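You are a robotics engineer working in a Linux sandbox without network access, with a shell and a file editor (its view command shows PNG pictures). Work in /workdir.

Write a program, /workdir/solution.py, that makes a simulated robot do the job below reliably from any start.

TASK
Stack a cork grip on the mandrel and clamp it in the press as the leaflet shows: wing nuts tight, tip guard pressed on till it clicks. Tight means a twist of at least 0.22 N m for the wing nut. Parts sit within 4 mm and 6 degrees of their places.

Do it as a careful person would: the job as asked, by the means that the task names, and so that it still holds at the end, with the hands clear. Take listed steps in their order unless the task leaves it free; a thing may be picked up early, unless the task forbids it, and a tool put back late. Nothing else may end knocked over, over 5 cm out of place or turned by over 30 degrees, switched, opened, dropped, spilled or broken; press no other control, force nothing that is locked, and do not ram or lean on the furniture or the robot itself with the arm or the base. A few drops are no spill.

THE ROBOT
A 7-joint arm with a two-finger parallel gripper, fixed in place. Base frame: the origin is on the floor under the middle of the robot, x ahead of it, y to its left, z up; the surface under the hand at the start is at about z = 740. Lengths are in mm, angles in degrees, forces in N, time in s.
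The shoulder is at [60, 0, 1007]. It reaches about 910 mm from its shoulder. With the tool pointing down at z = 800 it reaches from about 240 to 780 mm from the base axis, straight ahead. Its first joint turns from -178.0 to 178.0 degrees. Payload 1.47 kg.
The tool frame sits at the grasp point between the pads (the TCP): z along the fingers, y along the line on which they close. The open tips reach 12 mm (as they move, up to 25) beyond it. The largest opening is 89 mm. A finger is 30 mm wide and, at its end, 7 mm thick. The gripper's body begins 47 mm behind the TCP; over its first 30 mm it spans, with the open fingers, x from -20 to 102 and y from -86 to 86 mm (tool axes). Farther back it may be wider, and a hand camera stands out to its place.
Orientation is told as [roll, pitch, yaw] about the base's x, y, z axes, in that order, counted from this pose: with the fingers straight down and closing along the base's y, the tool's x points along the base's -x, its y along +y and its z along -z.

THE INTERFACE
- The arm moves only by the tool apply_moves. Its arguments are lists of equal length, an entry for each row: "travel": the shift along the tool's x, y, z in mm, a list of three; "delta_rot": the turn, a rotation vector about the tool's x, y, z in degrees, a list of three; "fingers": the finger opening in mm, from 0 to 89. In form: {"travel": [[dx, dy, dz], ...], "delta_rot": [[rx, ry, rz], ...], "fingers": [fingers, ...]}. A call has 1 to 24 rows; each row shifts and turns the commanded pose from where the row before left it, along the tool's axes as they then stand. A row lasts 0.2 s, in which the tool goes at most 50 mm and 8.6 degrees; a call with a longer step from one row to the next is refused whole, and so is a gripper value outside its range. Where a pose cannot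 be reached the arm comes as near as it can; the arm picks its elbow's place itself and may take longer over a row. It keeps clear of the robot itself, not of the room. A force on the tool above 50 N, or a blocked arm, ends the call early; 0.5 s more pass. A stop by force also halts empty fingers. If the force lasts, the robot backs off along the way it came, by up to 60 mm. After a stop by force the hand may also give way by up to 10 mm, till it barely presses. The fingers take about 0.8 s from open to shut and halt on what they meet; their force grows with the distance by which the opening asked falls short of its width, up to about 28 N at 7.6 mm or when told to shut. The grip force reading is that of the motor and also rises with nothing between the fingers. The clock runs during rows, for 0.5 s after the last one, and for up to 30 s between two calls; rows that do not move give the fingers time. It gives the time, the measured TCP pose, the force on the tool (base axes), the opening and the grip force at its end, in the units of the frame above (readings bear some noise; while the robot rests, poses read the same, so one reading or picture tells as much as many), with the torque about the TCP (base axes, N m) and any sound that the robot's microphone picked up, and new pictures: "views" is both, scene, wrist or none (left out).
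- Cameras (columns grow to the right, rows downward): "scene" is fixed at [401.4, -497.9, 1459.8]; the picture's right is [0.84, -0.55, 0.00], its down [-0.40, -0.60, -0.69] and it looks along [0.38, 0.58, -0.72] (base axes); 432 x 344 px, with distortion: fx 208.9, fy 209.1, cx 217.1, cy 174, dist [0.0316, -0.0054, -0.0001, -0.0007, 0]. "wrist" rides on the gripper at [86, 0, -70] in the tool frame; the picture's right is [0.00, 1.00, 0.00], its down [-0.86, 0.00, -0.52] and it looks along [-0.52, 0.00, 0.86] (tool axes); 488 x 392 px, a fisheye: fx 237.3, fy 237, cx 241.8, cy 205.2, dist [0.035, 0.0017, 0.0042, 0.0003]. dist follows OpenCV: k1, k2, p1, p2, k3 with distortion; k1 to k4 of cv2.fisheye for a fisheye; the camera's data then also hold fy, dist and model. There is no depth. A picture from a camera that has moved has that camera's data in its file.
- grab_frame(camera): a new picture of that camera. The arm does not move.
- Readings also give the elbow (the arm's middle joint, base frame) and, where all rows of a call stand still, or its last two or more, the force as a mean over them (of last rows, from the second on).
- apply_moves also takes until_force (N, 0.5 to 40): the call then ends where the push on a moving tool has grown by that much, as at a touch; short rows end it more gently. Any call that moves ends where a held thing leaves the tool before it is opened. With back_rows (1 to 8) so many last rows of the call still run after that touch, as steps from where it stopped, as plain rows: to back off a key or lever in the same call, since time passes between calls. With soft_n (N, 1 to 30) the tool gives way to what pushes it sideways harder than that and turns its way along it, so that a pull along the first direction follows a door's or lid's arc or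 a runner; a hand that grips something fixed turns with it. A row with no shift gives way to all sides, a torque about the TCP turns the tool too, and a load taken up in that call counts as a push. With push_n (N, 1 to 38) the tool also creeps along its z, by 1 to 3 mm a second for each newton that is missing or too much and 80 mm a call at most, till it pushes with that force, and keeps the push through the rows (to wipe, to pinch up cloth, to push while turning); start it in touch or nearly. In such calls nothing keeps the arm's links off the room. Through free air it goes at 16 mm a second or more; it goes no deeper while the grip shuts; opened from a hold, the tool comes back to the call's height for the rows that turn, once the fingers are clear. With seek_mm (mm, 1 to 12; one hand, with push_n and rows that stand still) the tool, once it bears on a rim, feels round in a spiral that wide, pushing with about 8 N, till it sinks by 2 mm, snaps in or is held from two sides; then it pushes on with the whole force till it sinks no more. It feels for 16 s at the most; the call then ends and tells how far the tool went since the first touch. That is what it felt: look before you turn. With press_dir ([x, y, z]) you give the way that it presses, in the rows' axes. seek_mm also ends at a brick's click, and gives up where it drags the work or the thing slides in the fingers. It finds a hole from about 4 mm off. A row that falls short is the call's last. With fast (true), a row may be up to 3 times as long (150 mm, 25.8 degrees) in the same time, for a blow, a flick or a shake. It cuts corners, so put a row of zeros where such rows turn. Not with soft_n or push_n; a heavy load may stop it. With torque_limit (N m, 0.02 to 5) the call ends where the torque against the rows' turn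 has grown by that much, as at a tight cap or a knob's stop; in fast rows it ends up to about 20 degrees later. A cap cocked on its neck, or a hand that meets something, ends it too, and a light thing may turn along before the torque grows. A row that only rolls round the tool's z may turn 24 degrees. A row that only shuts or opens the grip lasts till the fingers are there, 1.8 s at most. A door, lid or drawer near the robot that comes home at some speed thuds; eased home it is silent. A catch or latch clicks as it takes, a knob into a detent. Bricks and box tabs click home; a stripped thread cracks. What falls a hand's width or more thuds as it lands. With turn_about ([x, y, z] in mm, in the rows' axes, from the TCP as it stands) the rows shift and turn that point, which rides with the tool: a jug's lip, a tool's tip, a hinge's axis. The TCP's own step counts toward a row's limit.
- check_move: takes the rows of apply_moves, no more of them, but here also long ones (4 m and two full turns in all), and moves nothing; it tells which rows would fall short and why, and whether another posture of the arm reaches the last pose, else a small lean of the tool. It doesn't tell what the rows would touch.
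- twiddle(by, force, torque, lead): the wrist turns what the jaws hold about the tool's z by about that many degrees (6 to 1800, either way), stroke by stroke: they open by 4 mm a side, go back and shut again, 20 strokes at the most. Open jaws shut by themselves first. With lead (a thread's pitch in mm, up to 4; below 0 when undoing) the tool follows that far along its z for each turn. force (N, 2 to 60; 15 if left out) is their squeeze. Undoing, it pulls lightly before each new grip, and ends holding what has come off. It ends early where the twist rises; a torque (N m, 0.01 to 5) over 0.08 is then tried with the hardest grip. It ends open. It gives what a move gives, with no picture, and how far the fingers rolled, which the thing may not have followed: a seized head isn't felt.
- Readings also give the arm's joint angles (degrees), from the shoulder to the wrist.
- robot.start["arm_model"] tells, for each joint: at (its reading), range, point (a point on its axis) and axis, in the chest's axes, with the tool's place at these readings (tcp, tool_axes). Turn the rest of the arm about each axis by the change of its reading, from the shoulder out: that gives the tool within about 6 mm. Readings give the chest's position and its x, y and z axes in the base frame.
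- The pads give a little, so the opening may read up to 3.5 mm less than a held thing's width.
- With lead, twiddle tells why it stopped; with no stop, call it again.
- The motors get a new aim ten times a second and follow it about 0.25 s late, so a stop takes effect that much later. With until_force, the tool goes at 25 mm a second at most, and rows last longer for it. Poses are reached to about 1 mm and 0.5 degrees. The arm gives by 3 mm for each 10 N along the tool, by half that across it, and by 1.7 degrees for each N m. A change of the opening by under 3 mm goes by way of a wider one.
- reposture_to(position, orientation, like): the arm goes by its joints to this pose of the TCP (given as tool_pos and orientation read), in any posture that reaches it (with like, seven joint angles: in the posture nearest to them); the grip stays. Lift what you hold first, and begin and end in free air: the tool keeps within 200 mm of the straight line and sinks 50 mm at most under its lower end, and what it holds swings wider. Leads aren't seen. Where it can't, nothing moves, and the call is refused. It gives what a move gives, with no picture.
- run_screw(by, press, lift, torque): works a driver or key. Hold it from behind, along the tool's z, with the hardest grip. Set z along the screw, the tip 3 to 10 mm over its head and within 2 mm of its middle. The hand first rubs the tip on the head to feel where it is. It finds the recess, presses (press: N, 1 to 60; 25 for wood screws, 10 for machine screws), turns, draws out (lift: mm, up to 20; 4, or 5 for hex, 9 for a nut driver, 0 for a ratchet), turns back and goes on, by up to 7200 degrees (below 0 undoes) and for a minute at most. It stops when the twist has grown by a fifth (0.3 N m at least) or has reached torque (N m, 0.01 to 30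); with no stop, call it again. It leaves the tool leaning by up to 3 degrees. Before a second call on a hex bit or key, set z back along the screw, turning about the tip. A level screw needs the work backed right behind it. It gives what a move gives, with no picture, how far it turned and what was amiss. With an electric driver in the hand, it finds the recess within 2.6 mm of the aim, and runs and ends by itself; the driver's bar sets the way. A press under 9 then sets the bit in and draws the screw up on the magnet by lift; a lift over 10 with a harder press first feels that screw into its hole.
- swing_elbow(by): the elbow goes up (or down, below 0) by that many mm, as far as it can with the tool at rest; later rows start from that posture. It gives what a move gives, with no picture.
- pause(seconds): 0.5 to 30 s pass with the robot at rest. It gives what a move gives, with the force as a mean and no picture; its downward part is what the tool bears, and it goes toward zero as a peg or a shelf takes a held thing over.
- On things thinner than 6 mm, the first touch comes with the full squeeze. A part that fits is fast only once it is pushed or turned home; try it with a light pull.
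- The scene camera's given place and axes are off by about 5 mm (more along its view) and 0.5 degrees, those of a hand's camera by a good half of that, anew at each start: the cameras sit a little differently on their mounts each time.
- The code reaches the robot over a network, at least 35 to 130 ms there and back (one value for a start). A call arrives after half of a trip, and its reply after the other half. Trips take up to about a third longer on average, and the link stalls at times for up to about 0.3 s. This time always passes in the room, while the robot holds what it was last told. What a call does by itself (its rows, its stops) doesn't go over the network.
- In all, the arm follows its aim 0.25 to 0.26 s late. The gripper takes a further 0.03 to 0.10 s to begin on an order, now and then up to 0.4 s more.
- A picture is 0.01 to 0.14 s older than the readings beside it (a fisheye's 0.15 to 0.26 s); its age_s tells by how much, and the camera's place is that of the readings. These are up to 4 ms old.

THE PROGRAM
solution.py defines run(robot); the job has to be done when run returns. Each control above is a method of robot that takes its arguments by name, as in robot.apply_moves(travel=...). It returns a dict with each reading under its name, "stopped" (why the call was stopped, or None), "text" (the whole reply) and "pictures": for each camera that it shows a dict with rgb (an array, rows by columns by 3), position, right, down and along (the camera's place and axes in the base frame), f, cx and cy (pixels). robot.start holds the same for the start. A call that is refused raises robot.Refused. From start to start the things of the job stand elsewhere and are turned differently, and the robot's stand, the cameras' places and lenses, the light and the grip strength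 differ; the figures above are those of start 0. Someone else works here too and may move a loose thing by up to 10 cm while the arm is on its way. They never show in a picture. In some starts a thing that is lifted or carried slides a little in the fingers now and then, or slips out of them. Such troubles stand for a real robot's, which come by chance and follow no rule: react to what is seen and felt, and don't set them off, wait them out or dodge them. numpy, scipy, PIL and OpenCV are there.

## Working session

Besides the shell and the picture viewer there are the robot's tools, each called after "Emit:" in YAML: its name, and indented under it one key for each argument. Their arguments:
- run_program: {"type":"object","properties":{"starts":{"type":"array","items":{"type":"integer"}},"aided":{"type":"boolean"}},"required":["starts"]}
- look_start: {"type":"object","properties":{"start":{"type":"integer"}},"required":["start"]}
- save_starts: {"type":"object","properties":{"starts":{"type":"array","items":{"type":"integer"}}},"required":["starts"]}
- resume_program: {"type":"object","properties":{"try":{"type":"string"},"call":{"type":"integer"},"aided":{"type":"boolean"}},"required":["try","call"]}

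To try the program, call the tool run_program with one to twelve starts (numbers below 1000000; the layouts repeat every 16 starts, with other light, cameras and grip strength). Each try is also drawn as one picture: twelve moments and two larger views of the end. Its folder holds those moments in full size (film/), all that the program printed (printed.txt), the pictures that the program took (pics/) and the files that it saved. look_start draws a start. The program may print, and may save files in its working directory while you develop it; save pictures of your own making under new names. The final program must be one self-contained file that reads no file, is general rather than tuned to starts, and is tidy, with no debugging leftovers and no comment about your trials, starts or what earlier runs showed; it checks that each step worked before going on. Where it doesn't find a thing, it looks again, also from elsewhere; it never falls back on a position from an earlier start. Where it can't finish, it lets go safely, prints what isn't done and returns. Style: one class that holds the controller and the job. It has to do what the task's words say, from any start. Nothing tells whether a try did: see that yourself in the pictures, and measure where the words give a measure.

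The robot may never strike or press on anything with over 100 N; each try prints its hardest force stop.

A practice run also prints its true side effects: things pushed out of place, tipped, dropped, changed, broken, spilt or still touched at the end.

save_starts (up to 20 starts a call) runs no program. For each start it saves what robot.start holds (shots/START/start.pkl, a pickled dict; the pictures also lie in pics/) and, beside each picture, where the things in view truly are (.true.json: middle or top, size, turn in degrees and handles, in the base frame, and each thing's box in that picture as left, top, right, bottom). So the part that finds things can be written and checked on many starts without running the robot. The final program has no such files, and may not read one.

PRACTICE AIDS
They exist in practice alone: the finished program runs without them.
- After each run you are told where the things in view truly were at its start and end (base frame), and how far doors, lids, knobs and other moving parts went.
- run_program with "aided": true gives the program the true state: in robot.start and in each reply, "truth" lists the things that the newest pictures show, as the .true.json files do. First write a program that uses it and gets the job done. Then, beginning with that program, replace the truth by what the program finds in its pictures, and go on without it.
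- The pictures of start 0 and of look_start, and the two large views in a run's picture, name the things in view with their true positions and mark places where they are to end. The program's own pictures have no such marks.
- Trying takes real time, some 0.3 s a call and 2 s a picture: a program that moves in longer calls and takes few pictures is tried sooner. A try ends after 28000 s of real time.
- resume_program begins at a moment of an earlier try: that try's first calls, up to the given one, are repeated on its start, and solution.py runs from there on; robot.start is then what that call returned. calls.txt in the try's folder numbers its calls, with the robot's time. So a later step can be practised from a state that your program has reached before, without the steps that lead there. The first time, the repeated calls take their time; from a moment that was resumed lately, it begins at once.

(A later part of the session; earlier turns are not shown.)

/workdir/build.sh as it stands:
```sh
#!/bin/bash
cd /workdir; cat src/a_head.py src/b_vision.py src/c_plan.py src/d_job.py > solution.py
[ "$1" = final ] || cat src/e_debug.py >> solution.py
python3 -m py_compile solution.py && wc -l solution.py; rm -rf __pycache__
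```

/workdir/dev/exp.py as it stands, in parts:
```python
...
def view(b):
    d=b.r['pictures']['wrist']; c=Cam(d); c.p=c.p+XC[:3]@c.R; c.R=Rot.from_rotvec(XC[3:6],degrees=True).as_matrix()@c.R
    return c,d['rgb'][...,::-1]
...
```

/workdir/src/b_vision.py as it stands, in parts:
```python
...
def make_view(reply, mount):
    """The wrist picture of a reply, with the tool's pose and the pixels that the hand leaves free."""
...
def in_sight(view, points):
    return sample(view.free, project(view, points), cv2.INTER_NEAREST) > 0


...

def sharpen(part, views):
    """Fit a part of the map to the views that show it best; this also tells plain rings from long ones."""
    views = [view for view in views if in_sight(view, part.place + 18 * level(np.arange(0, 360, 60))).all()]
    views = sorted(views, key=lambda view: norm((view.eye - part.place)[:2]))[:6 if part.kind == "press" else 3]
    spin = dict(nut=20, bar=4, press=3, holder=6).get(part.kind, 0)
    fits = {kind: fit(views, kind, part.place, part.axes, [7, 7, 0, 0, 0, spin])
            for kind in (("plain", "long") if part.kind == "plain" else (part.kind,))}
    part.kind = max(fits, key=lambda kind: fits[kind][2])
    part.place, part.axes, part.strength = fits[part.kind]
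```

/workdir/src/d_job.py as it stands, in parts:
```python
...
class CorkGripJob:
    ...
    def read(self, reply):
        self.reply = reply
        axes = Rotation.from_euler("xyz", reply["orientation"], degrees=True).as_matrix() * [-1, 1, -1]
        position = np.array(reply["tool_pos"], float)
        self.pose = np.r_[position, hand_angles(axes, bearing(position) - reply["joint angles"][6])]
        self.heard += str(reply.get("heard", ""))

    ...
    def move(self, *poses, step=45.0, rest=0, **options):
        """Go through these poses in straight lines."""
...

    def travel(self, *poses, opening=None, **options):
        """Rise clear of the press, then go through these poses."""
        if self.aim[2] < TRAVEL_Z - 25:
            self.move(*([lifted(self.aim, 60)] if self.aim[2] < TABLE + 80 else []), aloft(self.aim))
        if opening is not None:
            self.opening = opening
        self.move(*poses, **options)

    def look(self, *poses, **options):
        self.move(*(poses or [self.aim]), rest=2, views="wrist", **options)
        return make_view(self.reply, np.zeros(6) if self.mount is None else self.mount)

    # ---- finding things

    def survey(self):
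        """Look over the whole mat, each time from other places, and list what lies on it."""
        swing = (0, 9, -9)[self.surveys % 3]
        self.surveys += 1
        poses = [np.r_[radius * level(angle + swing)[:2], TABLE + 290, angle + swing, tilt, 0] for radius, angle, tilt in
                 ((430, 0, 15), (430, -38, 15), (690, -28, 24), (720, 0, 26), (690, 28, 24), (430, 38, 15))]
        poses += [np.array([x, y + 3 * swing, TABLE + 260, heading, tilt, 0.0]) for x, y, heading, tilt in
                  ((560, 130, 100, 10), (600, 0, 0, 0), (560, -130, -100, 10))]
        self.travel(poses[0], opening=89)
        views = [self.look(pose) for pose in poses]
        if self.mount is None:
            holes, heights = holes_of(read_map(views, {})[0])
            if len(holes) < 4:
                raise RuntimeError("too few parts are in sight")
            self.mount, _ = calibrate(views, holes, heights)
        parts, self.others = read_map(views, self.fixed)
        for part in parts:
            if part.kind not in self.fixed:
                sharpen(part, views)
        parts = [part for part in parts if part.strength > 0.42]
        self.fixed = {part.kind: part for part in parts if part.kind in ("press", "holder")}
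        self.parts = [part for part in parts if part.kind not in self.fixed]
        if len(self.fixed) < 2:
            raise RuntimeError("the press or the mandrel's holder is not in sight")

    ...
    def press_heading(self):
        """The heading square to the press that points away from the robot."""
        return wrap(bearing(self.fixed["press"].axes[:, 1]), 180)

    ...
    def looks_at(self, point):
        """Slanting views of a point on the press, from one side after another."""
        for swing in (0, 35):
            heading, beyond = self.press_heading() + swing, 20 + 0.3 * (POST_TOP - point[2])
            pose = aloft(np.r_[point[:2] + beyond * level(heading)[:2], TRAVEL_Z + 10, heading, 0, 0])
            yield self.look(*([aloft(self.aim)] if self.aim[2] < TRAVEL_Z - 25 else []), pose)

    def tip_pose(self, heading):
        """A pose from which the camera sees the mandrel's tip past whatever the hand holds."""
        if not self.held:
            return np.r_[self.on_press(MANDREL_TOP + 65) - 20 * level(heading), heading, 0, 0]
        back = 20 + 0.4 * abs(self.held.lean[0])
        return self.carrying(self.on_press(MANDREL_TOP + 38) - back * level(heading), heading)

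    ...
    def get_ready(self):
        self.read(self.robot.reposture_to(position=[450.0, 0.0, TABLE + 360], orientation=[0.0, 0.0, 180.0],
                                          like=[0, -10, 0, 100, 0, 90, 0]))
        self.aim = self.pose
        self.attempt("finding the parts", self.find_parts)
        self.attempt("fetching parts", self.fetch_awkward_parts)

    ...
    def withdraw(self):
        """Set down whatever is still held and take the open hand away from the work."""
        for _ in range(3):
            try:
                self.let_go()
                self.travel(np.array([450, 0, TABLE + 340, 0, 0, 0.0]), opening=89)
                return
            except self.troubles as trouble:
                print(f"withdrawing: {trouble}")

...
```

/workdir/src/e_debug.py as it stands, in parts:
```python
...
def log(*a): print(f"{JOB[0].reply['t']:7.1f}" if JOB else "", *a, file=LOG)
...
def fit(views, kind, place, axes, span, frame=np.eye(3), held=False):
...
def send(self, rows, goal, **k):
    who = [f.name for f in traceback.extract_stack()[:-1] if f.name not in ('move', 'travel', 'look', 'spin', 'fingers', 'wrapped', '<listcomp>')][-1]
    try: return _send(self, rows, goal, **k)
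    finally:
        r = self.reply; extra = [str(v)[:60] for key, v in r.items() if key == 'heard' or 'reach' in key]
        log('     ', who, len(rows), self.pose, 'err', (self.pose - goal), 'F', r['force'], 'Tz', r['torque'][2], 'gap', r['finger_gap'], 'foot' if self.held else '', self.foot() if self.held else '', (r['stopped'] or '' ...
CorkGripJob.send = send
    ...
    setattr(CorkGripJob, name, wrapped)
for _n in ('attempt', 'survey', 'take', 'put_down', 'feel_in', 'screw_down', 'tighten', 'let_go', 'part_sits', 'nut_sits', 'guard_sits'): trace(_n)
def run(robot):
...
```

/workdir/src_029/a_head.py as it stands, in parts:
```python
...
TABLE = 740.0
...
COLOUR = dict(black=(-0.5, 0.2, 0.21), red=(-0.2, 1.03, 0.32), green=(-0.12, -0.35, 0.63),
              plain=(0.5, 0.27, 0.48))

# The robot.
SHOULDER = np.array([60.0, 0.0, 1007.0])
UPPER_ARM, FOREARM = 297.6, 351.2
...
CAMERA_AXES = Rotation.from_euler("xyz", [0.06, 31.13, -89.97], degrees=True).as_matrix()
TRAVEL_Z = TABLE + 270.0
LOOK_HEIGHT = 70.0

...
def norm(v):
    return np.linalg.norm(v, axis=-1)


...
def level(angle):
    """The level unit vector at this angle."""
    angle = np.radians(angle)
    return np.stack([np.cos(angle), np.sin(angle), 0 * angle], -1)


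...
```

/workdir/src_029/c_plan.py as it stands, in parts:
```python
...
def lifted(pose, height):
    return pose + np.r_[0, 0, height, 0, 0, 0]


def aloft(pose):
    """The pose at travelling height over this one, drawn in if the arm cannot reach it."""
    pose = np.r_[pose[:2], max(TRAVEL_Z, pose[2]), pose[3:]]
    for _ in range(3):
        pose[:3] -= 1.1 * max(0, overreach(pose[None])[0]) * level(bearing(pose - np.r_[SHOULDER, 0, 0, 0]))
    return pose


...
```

```bash
cd /workdir; python3 - <<'E'
J='src/d_job.py'; V='src/b_vision.py'; H='src/a_head.py'
def sub(f,a,b):
    s=open(f).read(); assert s.count(a)==1,(f,a,s.count(a)); open(f,'w').write(s.replace(a,b))
def between(f,a,b,new):
    s=open(f).read(); i=s.index(a); k=s.index(b,i) if b else len(s); open(f,'w').write(s[:i]+new+s[k:])
between(V,'def sharpen(',None,'''def sharpen(part, views):
    """Fit a part of the map to the views that show it best, and tell it from the kind that looks like it there."""
    views = [view for view in views if in_sight(view, part.place + 18 * level(np.arange(0, 360, 60))).all()]
    views = sorted(views, key=lambda view: norm((view.eye - part.place)[:2]))[:6 if part.kind == "press" else 3]
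    weights = LOOK_ALIKE.get(part.kind, {part.kind: 1.0})
    spins = dict(nut=20, bar=4, press=3, holder=6)
    fits = {kind: fit(views, kind, part.place, part.axes, [7, 7, 0, 0, 0, spins.get(kind, 0)]) for kind in weights}
    part.kind = max(fits, key=lambda kind: weights[kind] * fits[kind][2])
    part.place, part.axes, part.strength = fits[part.kind]
''')
sub(H,'''              plain=(0.5, 0.27, 0.48))
''','''              plain=(0.5, 0.27, 0.48))
# What a blob of each kind may really be, and how much a good fit of that shape counts.
LOOK_ALIKE = dict(plain=dict(plain=1.0, long=1.0), nut=dict(nut=1.0, guard=0.79), guard=dict(nut=1.0, guard=0.88))
''')
sub(H,'''TRAVEL_Z = TABLE + 270.0
''','''READY = np.array([450.0, 0.0, TABLE + 360, 0.0, 0.0, 0.0])
READY_JOINTS = [0, -10, 0, 100, 0, 90, 0]
TRAVEL_Z = TABLE + 270.0
''')
between(J,'    def travel(','    # ---- finding things','''    def straighten(self):
        """Go to the ready pose, in the posture that leaves every joint the most room."""
        self.read(self.robot.reposture_to(position=READY[:3].tolist(), orientation=[0, 0, 180], like=READY_JOINTS))
        self.aim = self.pose

    def travel(self, *poses, opening=None, **options):
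        """Rise clear of the press, unwind the shoulder if it has swung round, then go through these poses."""
        if self.aim[2] < TRAVEL_Z - 25:
            self.move(*([lifted(self.aim, 60)] if self.aim[2] < TABLE + 80 else []), aloft(self.aim))
        if abs(self.reply["joint angles"][2]) > 65:
            self.move(READY)
            self.straighten()
        if opening is not None:
            self.opening = opening
        self.move(*poses, **options)

    def look(self, *poses, far=False):
        """The hand camera's view at the end of these poses."""
        (self.travel if far else self.move)(*poses, rest=2, views="wrist")
        return make_view(self.reply, np.zeros(6) if self.mount is None else self.mount)

''')
sub(J,'''        self.travel(poses[0], opening=89)
        views = [self.look(pose) for pose in poses]
''','''        self.travel(poses[0], opening=89)
        views = [self.look(pose, far=True) for pose in poses]
''')
sub(J,'''        self.read(self.robot.reposture_to(position=[450.0, 0.0, TABLE + 360], orientation=[0.0, 0.0, 180.0],
                                          like=[0, -10, 0, 100, 0, 90, 0]))
        self.aim = self.pose
        self.attempt''','''        self.straighten()
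        self.attempt''')
sub(J,'''self.travel(np.array([450, 0, TABLE + 340, 0, 0, 0.0]), opening=89)''','''self.travel(READY, opening=89)''')
sub('src/e_debug.py',"('attempt', 'survey',","('attempt', 'straighten', 'survey',")
sub('src/e_debug.py',"'gap', r['finger_gap'],","'gap', r['finger_gap'], 'j', [round(a) for a in r['joint angles'][:3]],")
E
grep -n "self.travel(\|self.look(" src/d_job.py | cut -c1-170; ./build.sh
```

```text
112:        self.travel(poses[0], opening=89)
113:        views = [self.look(pose, far=True) for pose in poses]
156:            yield self.look(*([aloft(self.aim)] if self.aim[2] < TRAVEL_Z - 25 else []), pose)
182:        self.travel(aloft(grasp.pose), opening=grasp.opening)
183:        view = self.look(lifted(grasp.pose, LOOK_HEIGHT))
227:        view, held = self.look(pose), self.held
259:        self.travel(aloft(pose), lifted(pose, 22))
323:        self.travel(lifted(pose, 60), opening=40)
340:            view = self.look(self.carrying(mouth + 10 * UP + 11 * level(heading + 90), heading))
351:        self.travel(aloft(self.aim))
352:        views = (self.look(self.tip_pose(self.press_heading() + swing)) for swing in (0, 35))
358:        self.travel(aloft(self.tip_pose(heading)))
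407:        self.travel(aloft(self.carrying(post, heading)))
529:        self.travel(aloft(self.aim))
552:                self.travel(READY, opening=89)
1244 solution.py
```

```bash
cd /workdir; python3 - <<'E'
J='src/d_job.py'; V='src/b_vision.py'; H='src/a_head.py'
def sub(f,a,b):
    s=open(f).read(); assert s.count(a)==1,(f,a,s.count(a)); open(f,'w').write(s.replace(a,b))
sub(H,'READY = np.array([450.0,','READY = np.array([600.0,')
sub(H,'[0, -10, 0, 100, 0, 90, 0]','[0, 14, 0, 78, 0, 88, 0]')
sub(J,'self.travel(READY, opening=89)','self.travel(READY - [150, 0, 0, 0, 0, 0], opening=89)')
sub(J,'''            pose = aloft(np.r_[point[:2] + beyond * level(heading)[:2], TRAVEL_Z + 10, heading, 0, 0])
            yield self.look(*([aloft(self.aim)] if self.aim[2] < TRAVEL_Z - 25 else []), pose)
''','''            pose = np.r_[point[:2] + beyond * level(heading)[:2], TRAVEL_Z + 10, heading, 0, 0]
            yield self.look(aloft(pose), far=True)
''')
sub(J,'''        self.travel(aloft(self.aim))
        views = (self.look(self.tip_pose(self.press_heading() + swing)) for swing in (0, 35))
''','''        views = (self.look(self.tip_pose(self.press_heading() + swing), far=True) for swing in (0, 35))
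''')
sub(J,'''    def look(self, *poses, far=False):
        """The hand camera's view at the end of these poses."""
        (self.travel if far else self.move)(*poses, rest=2, views="wrist")''','''    def look(self, pose, far=False):
        """The hand camera's view from this pose."""
        (self.travel if far else self.move)(pose, rest=2, views="wrist")''')
E
./build.sh
```

```text
1243 solution.py
```

Emit:
run_program:
  starts: [24,27,36,38]
  aided: true

```text
start 24: the program ran to its end; ended at 688 s after 404 calls; force stops 0; side effects: none; picture: runs/033_start24/film.png
truly, at the start (base frame, mm): steel mandrel middle [731.0, 198.0, 851.0], turned 90.0 degrees; black cork ring middle [562.0, 269.0, 746.0], turned 78.0 degrees; red cork ring middle [615.0, -367.0, 746.0], turned -162.0 degrees; plain cork ring middle [628.0, 293.0, 746.0], turned -74.0 degrees; plain cork ring middle [528.0, 59.0, 746.0], turned 166.0 degrees; long cork ring middle [512.0, -42.0, 753.0], turned -8.0 degrees; green cork ring middle [594.0, -245.0, 746.0], turned -55.0 degrees; long cork ring middle [650.0, 180.0, 753.0], turned 2.0 degrees; plain cork ring middle [764.0, 309.0, 746.0], turned -79.0 degrees; red cork ring middle [654.0, -243.0, 746.0], turned 149.0 degrees; black cork ring middle [540.0, 176.0, 746.0], turned -147.0 degrees; press bar middle [527.0, -301.0, 747.0], turned 92.0 degrees; wing nut middle [445.0, -195.0, 750.0], turned -142.0 degrees
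truly, at the end (base frame, mm): black cork ring middle [600.0, 30.0, 771.0], turned 62.0 degrees; red cork ring middle [600.0, 30.0, 784.0], turned -152.0 degrees; plain cork ring middle [600.0, 30.0, 797.0], turned -111.0 degrees; plain cork ring middle [601.0, 30.0, 885.0], turned 10.0 degrees; long cork ring middle [600.0, 30.0, 866.0], turned 16.0 degrees; green cork ring middle [600.0, 30.0, 847.0], turned -34.0 degrees; long cork ring middle [600.0, 30.0, 828.0], turned -17.0 degrees; plain cork ring middle [600.0, 30.0, 809.0], turned -120.0 degrees; red cork ring middle [601.0, 30.0, 898.0], turned 160.0 degrees; press bar middle [601.0, 29.0, 924.0], turned 90.0 degrees; wing nut middle [600.0, 90.0, 942.0], turned -96.0 degrees; wing nut middle [600.0, -30.0, 941.0], turned -16.0 degrees; tip guard middle [601.0, 30.0, 952.0], turned 121.0 degrees; cork grip leaflet middle [917.0, -238.0, 873.0], turned -90.0 degrees
Done: the grip is stacked and clamped, and the tip guard is on.
probe 932.51 [0.26, 0.38, 0.46, 0.41]
probe 931.47 [0.8, 0.82, 0.8, 0.88]
real 933

start 27: the program ran to its end; ended at 724 s after 427 calls; force stops 0; side effects: none; picture: runs/033_start27/film.png
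truly, at the start (base frame, mm): steel mandrel middle [731.0, 98.0, 851.0], turned 90.0 degrees; black cork ring middle [404.0, 17.0, 746.0], turned -104.0 degrees; red cork ring middle [725.0, -216.0, 746.0], turned 133.0 degrees; plain cork ring middle [530.0, -169.0, 746.0], turned 124.0 degrees; plain cork ring middle [484.0, -74.0, 746.0], turned 61.0 degrees; long cork ring middle [586.0, 246.0, 753.0], turned -139.0 degrees; green cork ring middle [498.0, 32.0, 746.0], turned 11.0 degrees; long cork ring middle [635.0, 131.0, 753.0], turned 112.0 degrees; plain cork ring middle [751.0, 299.0, 746.0], turned 80.0 degrees; red cork ring middle [518.0, -490.0, 746.0], turned -31.0 degrees; black cork ring middle [798.0, 180.0, 746.0], turned 13.0 degrees; press bar middle [644.0, -406.0, 747.0], turned 86.0 degrees; wing nut middle [726.0, -59.0, 750.0], turned -128.0 degrees; wing nut middle [461.0, -392.0, 750.0], turned -81.0 degrees; tip guard middle [609.0, -245.0, 749.0], turned 99.0 degrees
truly, at the end (base frame, mm): black cork ring middle [600.0, -70.0, 771.0], turned -102.0 degrees; plain cork ring middle [600.0, -70.0, 797.0], turned 123.0 degrees; plain cork ring middle [600.0, -70.0, 809.0], turned 66.0 degrees; long cork ring middle [600.0, -70.0, 828.0], turned -180.0 degrees; green cork ring middle [600.0, -70.0, 847.0], turned 14.0 degrees; long cork ring middle [600.0, -70.0, 866.0], turned 113.0 degrees; plain cork ring middle [600.0, -70.0, 885.0], turned 53.0 degrees; red cork ring middle [600.0, -70.0, 784.0], turned 21.0 degrees; press bar middle [601.0, -70.0, 925.0], turned 90.0 degrees; wing nut middle [600.0, -130.0, 941.0], turned -30.0 degrees; wing nut middle [600.0, -10.0, 943.0], turned 126.0 degrees; cork grip leaflet middle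 [875.0, -308.0, 873.0], turned -91.0 degrees
plain: the fingers closed to 0 mm at the plain part
Done: the grip is stacked and clamped, and the tip guard is on.
probe 932.66 [0.25, 0.34, 0.42, 0.49]
probe 931.46 [0.81, 0.81, 0.82, 0.86]
real 960

start 36: the program ran to its end; ended at 726 s after 429 calls; force stops 0; side effects: none; picture: runs/033_start36/film.png
truly, at the start (base frame, mm): steel mandrel middle [731.0, 198.0, 851.0], turned 90.0 degrees; black cork ring middle [737.0, 54.0, 746.0], turned 54.0 degrees; red cork ring middle [609.0, 200.0, 746.0], turned 84.0 degrees; plain cork ring middle [705.0, 390.0, 746.0], turned 18.0 degrees; plain cork ring middle [501.0, -72.0, 746.0], turned 166.0 degrees; long cork ring middle [558.0, 409.0, 753.0], turned -69.0 degrees; green cork ring middle [540.0, 213.0, 746.0], turned 66.0 degrees; long cork ring middle [829.0, 320.0, 753.0], turned 61.0 degrees; plain cork ring middle [695.0, 298.0, 746.0], turned -13.0 degrees; red cork ring middle [585.0, -374.0, 746.0], turned 138.0 degrees; black cork ring middle [709.0, -29.0, 746.0], turned -108.0 degrees; press bar middle [692.0, -193.0, 747.0], turned 100.0 degrees; wing nut middle [494.0, 20.0, 750.0], turned -98.0 degrees; wing nut middle [529.0, -128.0, 750.0], turned 69.0 degrees; tip guard middle [620.0, -147.0, 749.0], turned 85.0 degrees
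truly, at the end (base frame, mm): black cork ring middle [600.0, 30.0, 771.0], turned 16.0 degrees; red cork ring middle [600.0, 30.0, 784.0], turned 80.0 degrees; plain cork ring middle [600.0, 30.0, 885.0], turned -16.0 degrees; plain cork ring middle [600.0, 30.0, 809.0], turned 177.0 degrees; long cork ring middle [600.0, 30.0, 828.0], turned -105.0 degrees; green cork ring middle [600.0, 30.0, 847.0], turned -81.0 degrees; long cork ring middle [600.0, 30.0, 866.0], turned 58.0 degrees; plain cork ring middle [600.0, 30.0, 797.0], turned -53.0 degrees; press bar middle [601.0, 29.0, 925.0], turned 90.0 degrees; wing nut middle [600.0, 90.0, 943.0], turned -62.0 degrees; wing nut middle [600.0, -30.0, 941.0], turned -21.0 degrees; tip guard middle [600.0, 30.0, 952.0], turned 100.0 degrees
green: the green left the fingers
Done: the grip is stacked and clamped, and the tip guard is on.
probe 932.66 [0.12, 0.31, 0.29, 0.33]
probe 931.48 [0.78, 0.8, 0.78, 0.77]
real 1222

start 38: the program ran to its end; ended at 705 s after 432 calls; force stops 0; side effects: none; picture: runs/033_start38/film.png
truly, at the start (base frame, mm): steel mandrel middle [731.0, 198.0, 851.0], turned 90.0 degrees; black cork ring middle [779.0, 76.0, 746.0], turned 164.0 degrees; red cork ring middle [418.0, 28.0, 746.0], turned -140.0 degrees; plain cork ring middle [529.0, -41.0, 746.0], turned 139.0 degrees; plain cork ring middle [482.0, 19.0, 746.0], turned 24.0 degrees; long cork ring middle [328.0, 239.0, 753.0], turned 63.0 degrees; green cork ring middle [635.0, -399.0, 746.0], turned 61.0 degrees; long cork ring middle [680.0, 351.0, 753.0], turned -70.0 degrees; plain cork ring middle [418.0, 159.0, 746.0], turned 41.0 degrees; red cork ring middle [703.0, -166.0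, 746.0], turned -170.0 degrees; black cork ring middle [718.0, 106.0, 746.0], turned -94.0 degrees; press bar middle [433.0, -272.0, 747.0], turned 110.0 degrees; wing nut middle [564.0, 365.0, 750.0], turned 174.0 degrees; wing nut middle [688.0, -8.0, 750.0], turned 20.0 degrees; tip guard middle [534.0, -316.0, 749.0], turned -23.0 degrees
truly, at the end (base frame, mm): plain cork ring middle [600.0, 30.0, 809.0], turned 171.0 degrees; plain cork ring middle [601.0, 29.0, 885.0], turned 46.0 degrees; long cork ring middle [600.0, 30.0, 828.0], turned 26.0 degrees; green cork ring middle [601.0, 30.0, 847.0], turned 96.0 degrees; long cork ring middle [601.0, 29.0, 866.0], turned -104.0 degrees; plain cork ring middle [600.0, 30.0, 797.0], turned 9.0 degrees; red cork ring middle [600.0, 30.0, 784.0], turned -165.0 degrees; black cork ring middle [600.0, 30.0, 771.0], turned -100.0 degrees; press bar middle [600.0, 29.0, 924.0], turned 90.0 degrees; wing nut middle [600.0, 90.0, 942.0], turned -164.0 degrees; wing nut middle [600.0, -30.0, 941.0], turned 145.0 degrees; cork grip leaflet middle [881.0, -322.0, 873.0], turned -95.0 degrees
Done: the grip is stacked and clamped, and the tip guard is on.
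probe 932.27 [0.22, 0.37, 0.45, 0.46]
probe 931.44 [0.71, 0.83, 0.88, 0.83]
real 1077
```

```bash
cd /workdir; grep -c straighten runs/033_*/log.txt; sed -n '/> attempt green/,/> attempt long/p' runs/033_start36/log.txt | cut -c1-260 | grep -v "listcomp" | head -40; grep -h "tighten" runs/033_start36/log.txt | cut -c1-200
```

```text
runs/033_start24/log.txt:1
runs/033_start27/log.txt:2
runs/033_start36/log.txt:2
runs/033_start38/log.txt:1
  193.3 > attempt green real 293
  193.3 > take ('green', array([540.1, 213.1, 766.1,  21.5,   0. ,   0. ]), 31.5, 45.5, np.float64(4.2)) real 293
  195.5       take 5 [ 543.6  211.2 1010.    21.6    0.1   -0.1] err [ 3.5 -1.9  0.   0.1  0.1 -0.1] F [-0.3, -0.3, 0.1] Tz -0.02 gap 46.0 j [28, 10, -4]   
  197.2       take 6 [539.2 215.1 835.1  21.6  -0.    0.1] err [-0.9  2.  -1.   0.1 -0.   0.1] F [0.0, 0.0, 0.8] Tz 0.0 gap 46.0 j [27, 20, -3]   
  197.2   fit take green [539.8 213.2 740. ] d [-0.3  0.1  0. ] [0. 0. 0.] s 0.85 true ([540.0, 213.0, 746.0], [740.0, 753.0], 66.0, 0)
  198.2       take 1 [537.3 213.9 793.1  21.6  -0.1   0.1] err [-2.5  0.7 -1.   0.1 -0.1  0.1] F [1.1, -0.2, -0.2] Tz 0.03 gap 46.0 j [29, 24, -5]   
  200.0       take 6 [538.4 212.6 766.8  21.6  -0.    0.1] err [-1.4 -0.6  0.7  0.1 -0.   0.1] F [-1.2, -0.1, 0.0] Tz 0.0 gap 46.0 j [29, 28, -5]   
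  200.7       take 1 [539.8 212.6 766.9  21.6  -0.    0.1] err [ 0.  -0.6  0.8  0.1 -0.   0.1] F [0.7, -0.4, 0.1] Tz -0.01 gap 46.0 j [29, 28, -5]   
  201.9       take 1 [539.7 212.5 766.8  21.6  -0.    0.1] err [-0.1 -0.5  0.5  0.  -0.   0.1] F [-0.2, -0.2, 0.1] Tz -0.02 gap 30.8 j [29, 28, -5]   
  203.8       take 6 [ 540.5  215.8 1008.5   21.6   -0.     0.1] err [ 0.7  2.6 -1.5  0.1 -0.   0.1] F [0.3, 0.3, -0.5] Tz 0.0 gap 30.8 j [29, 10, -5] foot [540.8 216.  981.7] 
  205.7       thread_on_tip 5 [ 577.7   28.5 1027.1   -0.5   -0.2   -0.1] err [-2.  -1.4  7.3 -0.4 -0.2 -0.1] F [0.2, -0.5, 0.4] Tz -0.02 gap 0.0 j [16, 8, -14]   stopped in row 5: the held thing left the tool; the commanded pose is  thud
  205.7 > let_go real 302
  207.0       let_go 1 [ 577.8   28.7 1027.2   -0.5   -0.2   -0.1] err [0.1 0.2 0.1 0.  0.  0. ] F [0.5, 0.4, 0.7] Tz -0.02 gap 39.9 j [16, 8, -14]   
  207.8       let_go 1 [ 577.8   28.7 1027.2   -0.5   -0.2   -0.1] err [0.1 0.2 0.1 0.  0.  0. ] F [0.9, 0.2, 0.5] Tz -0.01 gap 39.9 j [16, 8, -14]   
  207.8 > survey real 304
  209.1       survey 4 [ 422.8   67.5 1030.7    9.    15.4   -0.2] err [-1.9  0.2  0.7  0.   0.4 -0.2] F [-1.1, 0.2, 0.1] Tz -0.04 gap 88.3 j [19, -34, -7]   
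  210.3       survey 3 [ 424.9   66.6 1030.2    8.9   14.6    0. ] err [ 0.2 -0.7  0.2 -0.1 -0.4  0. ] F [0.8, -0.5, 0.7] Tz 0.0 gap 88.3 j [19, -33, -7]   
  212.7       survey 9 [ 380.5 -207.4 1025.6  -29.    14.9   -0.1] err [ 4.4  1.1 -4.4 -0.  -0.1 -0.1] F [0.1, 0.2, 0.3] Tz 0.01 gap 88.3 j [-4, -34, -25]   
  215.0       survey 9 [ 652.3 -222.5 1033.   -19.1   24.     0.1] err [-0.1  2.1  3.  -0.1  0.   0.1] F [-0.2, 0.4, -0.1] Tz 0.03 gap 88.3 j [4, 14, -28]   
  217.6       survey 10 [ 708.   107.8 1030.3    8.9   25.9    0.2] err [-3.1 -4.8  0.3 -0.1 -0.1  0.2] F [-0.5, -0.2, -0.3] Tz -0.02 gap 88.3 j [24, 17, -16]   
  220.2       survey 10 [ 549.   419.  1028.1   37.1   24.    -0.2] err [-2.1  3.7 -1.9  0.1 -0.  -0.2] F [0.0, 0.1, -0.5] Tz -0.01 gap 88.3 j [42, 15, -1]   
  222.6       survey 9 [ 295.6  314.7 1032.    47.    15.1   -0.2] err [ 2.3  0.2  2.   0.   0.1 -0.2] F [0.8, 0.0, 0.0] Tz 0.01 gap 88.3 j [50, -28, 4]   
  225.1       survey 10 [561.  155.3 996.9 100.1  10.2   0.3] err [ 1.  -1.7 -3.1  0.1  0.2  0.3] F [0.0, 0.7, 0.5] Tz -0.01 gap 88.3 j [42, 11, -31]   
  228.9       survey 16 [ 598.7   28.4 1001.2   -0.     0.1    0.3] err [-1.3  1.4  1.2 -0.   0.1  0.3] F [0.2, -0.8, 0.2] Tz 0.02 gap 88.3 j [42, 17, -46]   
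  232.7       survey 16 [ 559.3 -102.9  999.6  -99.9   10.4    0.1] err [-0.7  0.1 -0.4  0.1  0.4  0.1] F [0.7, 0.7, -0.3] Tz -0.03 gap 88.3 j [54, 16, -68]   
  232.7 parts [-4.  -1.4  3.   0.2  0.   0. ] bar 693 -193 0.97; plain 705 389 0.91; red 586 -374 1.09; long 830 319 0.92; green 535 171 0.81; black 709 -29 0.78; guard 620 -147 1.05; nut 494 21 0.79; nut 529 -128 0.86; press 600 30 0.78; holder 730 200 0.75;
  232.7 > take ('green', array([534.7, 171.4, 766.1,  17.8,   0. ,   0. ]), 31.5, 45.5, np.float64(1.5)) real 328
  238.9       take 14 [ 600.4    0.3 1100.8    0.1   -0.1   -0. ] err [ 0.4  0.3  0.8  0.1 -0.1 -0. ] F [0.6, -0.5, -0.3] Tz -0.01 gap 88.3 j [37, 18, -47]   
  238.9 > straighten real 331
  242.2       take 5 [ 530.6  173.1 1014.5   17.9    0.4   -0.1] err [-4.1  1.7  4.5  0.1  0.4 -0.1] F [-0.4, -0.5, -0.3] Tz 0.02 gap 45.3 j [11, 4, 9]   
  243.9       take 6 [538.9 170.2 831.7  17.9  -0.1   0.3] err [ 4.2 -1.2 -4.4  0.1 -0.1  0.3] F [1.0, 0.5, -0.2] Tz -0.02 gap 45.3 j [11, 18, 8]   
  243.9   fit take green [534.6 171.7 740. ] d [-0.1  0.2  0. ] [0. 0. 0.] s 0.84 true ([535.0, 172.0, 746.0], [740.0, 753.0], -50.0, 180)
  244.7       take 1 [536.5 172.7 792.3  18.   -0.   -0.1] err [ 1.9  1.  -1.8  0.2 -0.  -0.1] F [0.0, 0.1, -0.7] Tz -0.02 gap 45.3 j [12, 22, 8]   
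  246.5       take 6 [533.1 172.7 766.6  17.9   0.1  -0.1] err [-1.5  1.   0.5  0.1  0.1 -0.1] F [-0.1, 0.0, 0.0] Tz 0.0 gap 45.3 j [13, 25, 7]   
  247.2       take 1 [534.  172.1 766.9  17.9   0.1  -0.1] err [-0.6  0.4  0.8  0.1  0.1 -0.1] F [-0.2, -0.1, -0.2] Tz -0.05 gap 45.3 j [13, 25, 7]   
  248.7       take 1 [534.3 172.4 766.7  17.4  -0.   -0.1] err [-0.2  0.6  0.4 -0.4 -0.  -0.1] F [-0.7, 0.1, 0.9] Tz 0.0 gap 31.2 j [13, 25, 7]   
  250.5       take 6 [ 533.   171.1 1009.8   17.5   -0.2   -0. ] err [-1.6 -0.6 -0.2 -0.3 -0.2 -0. ] F [0.0, 0.3, -1.1] Tz 0.02 gap 31.2 j [11, 5, 9] foot [533.  171.1 983.1] 
  251.8       thread_on_tip 4 [ 580.1   29.4 1021.1    0.1   -0.     0.2] err [ 0.2 -0.5  1.4  0.2  0.   0.2] F [0.3, 0.4, 0.0] Tz 0.0 gap 31.2 j [2, 8, 1] foot [580.2  29.5 994.4] 
  253.0       check_hold 3 [ 580.7   29.5 1020.1   -0.5    0.1    0.1] err [ 0.8 -0.4  0.4 -0.4  0.1  0.1] F [-0.1, 0.6, 0.2] Tz -0.04 gap 31.2 j [3, 8, 1] foot [580.9  29.5 993.4] 
  253.0   fit slide green [580.9  29.5 993.6] d [-0.   0.1 -0.2] [0. 0. 0.] s 0.83 true ([581.0, 30.0, 1000.0], [993.0, 1006.0], -69.0, 180)
  456.6 > attempt tightening real 636
  655.7 > tighten namespace(place=array([600.1,  89.8, 932.8]), yaw=np.float64(-16.4)) real 831
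  664.0 < tighten True
  664.0 > tighten namespace(place=array([599.9, -30.2, 931.5]), yaw=np.float64(-13.999999999999996)) real 904
  671.2 < tighten True
```

```bash
cd /workdir; cat > /tmp/t.py <<'E'
import re,glob,numpy as np
for f in sorted(glob.glob('runs/03[123]_*/log.txt')):
    out=[]; L=open(f).read().splitlines(); n=0; touches=[]
    for l in L:
        m=re.search(r'fit slide (\w+) .*? d \[(.*?)\]',l)
        if m:
            d=np.array(m.group(2).split(),float)
            if np.abs(d).max()>1.3: out.append(f'{l.split()[0]} {m.group(1)} {d}')
        if '> feel_in' in l: n=0
        if 'touch_down' in l: n+=1
        if '< feel_in' in l: touches.append(str(n//2)+('' if 'True' in l else 'F'))
    print(f.split('/')[1],' '.join(touches),'|',out)
E
python3 /tmp/t.py | cut -c1-330; grep -h "fit take" runs/03[123]*/log.txt | awk '{for(i=1;i<=NF;i++) if($i=="s") print $4,$(i+1)}' | sort -k1,1 -k2,2n | awk '{a[$1]=a[$1]" "$2} END{for(k in a) print k, substr(a[k],1,40)}'
```

```text
031_start16 1 1 2 2 1 1 2 1 1 2 1 1 1 1 1 | ['79.9 black [-0.   1.4  0.2]', '79.9 black [-0.  -1.4  0. ]', '415.1 nut [-0.   0.1  2.2]', '441.2 nut [0.  1.5 3.7]', '446.4 nut [ 2.4 -1.2  0. ]']
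031_start17 1 1 1 1 1 1 1 1 1 1 1 1 1 1 1 | ['307.5 bar [ 0.  -0.   4.5]', '357.4 nut [ 0.  -0.1  1.6]']
031_start18 1 1 1 2 1 1 2 1 1 2 1 1 1 1 1 | ['361.6 nut [-0.   0.1  1.9]']
031_start19 2 1 2 1 1 1 1 2 1 1 1 3 1 1 1 1 | []
032_start21 1 1 1 1 1 1 1 1 1 1 1 1 2 1 1 1 | ['370.5 nut [-0.   0.4  1.4]']
032_start23 1 1 1 1 1 1 1 1 1 1 1 1 2 1 1 1 | ['357.6 nut [0.  0.1 1.8]']
032_start24 3 1 2 3 1 1 2 1 | ['244.9 plain [ 0.   0.  -1.8]']
032_start25 1 2 2 1 1 1 1 2 1 1 1 1 1 1 1 1 | []
032_start26 1 1 1 1 1 1 1 1 1 1 1 1 1 1 2 2 | ['408.1 nut [0.  0.1 2.7]', '413.4 nut [3.3 0.1 0. ]']
032_start27 1 1 1 2 1 1 2 1 | []
032_start28 2 1 1 1 2 1 1 1 1 1 1 1 1 1 1 1 | []
032_start30 1 1 1 1 2 2 1 1 1 2 1 1 2 1 1 1 | ['327.0 black [-0.  -0.  -1.5]', '405.0 nut [-0.   0.2  1.6]']
033_start24 1 1 1 1 1 1 1 1 1 1 1 1 1 1 1 1 | ['199.3 long [ 0.   0.  -3.9]']
033_start27 2 1 2 1 1 1 1 2 1 1 2 1 3 1 1 2 | ['133.6 plain [-0.   0.2 -1.5]', '418.4 nut [-0.   0.2  2.1]', '445.1 nut [-0.   0.1  1.7]']
033_start36 1 2 1 2 1 2 1 1 1 2 1 1 2 1 1 2 | ['305.5 plain [-0.   0.1 -1.7]', '419.1 nut [ 0.  -1.8 -1.4]']
033_start38 1 1 1 2 1 1 1 1 1 1 1 1 5F 1 5F 1 1 1 1 1 | []
guard  0.96 1.03 1.03 1.06 1.06 1.06 1.06 1.07
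plain  0.69 0.69 0.70 0.75 0.77 0.78 0.78 0.78
nut  0.76 0.78 0.80 0.83 0.85 0.86 0.87 0.87
red  0.83 0.84 0.91 0.92 0.92 0.94 0.95 0.95
long  0.72 0.73 0.73 0.74 0.77 0.79 0.79 0.79
black  0.67 0.69 0.71 0.72 0.72 0.73 0.73 0.74
green  0.67 0.74 0.75 0.76 0.76 0.76 0.77 0.77
bar  0.78 0.78 0.86 0.89 0.89 0.89 0.89 0.90
```

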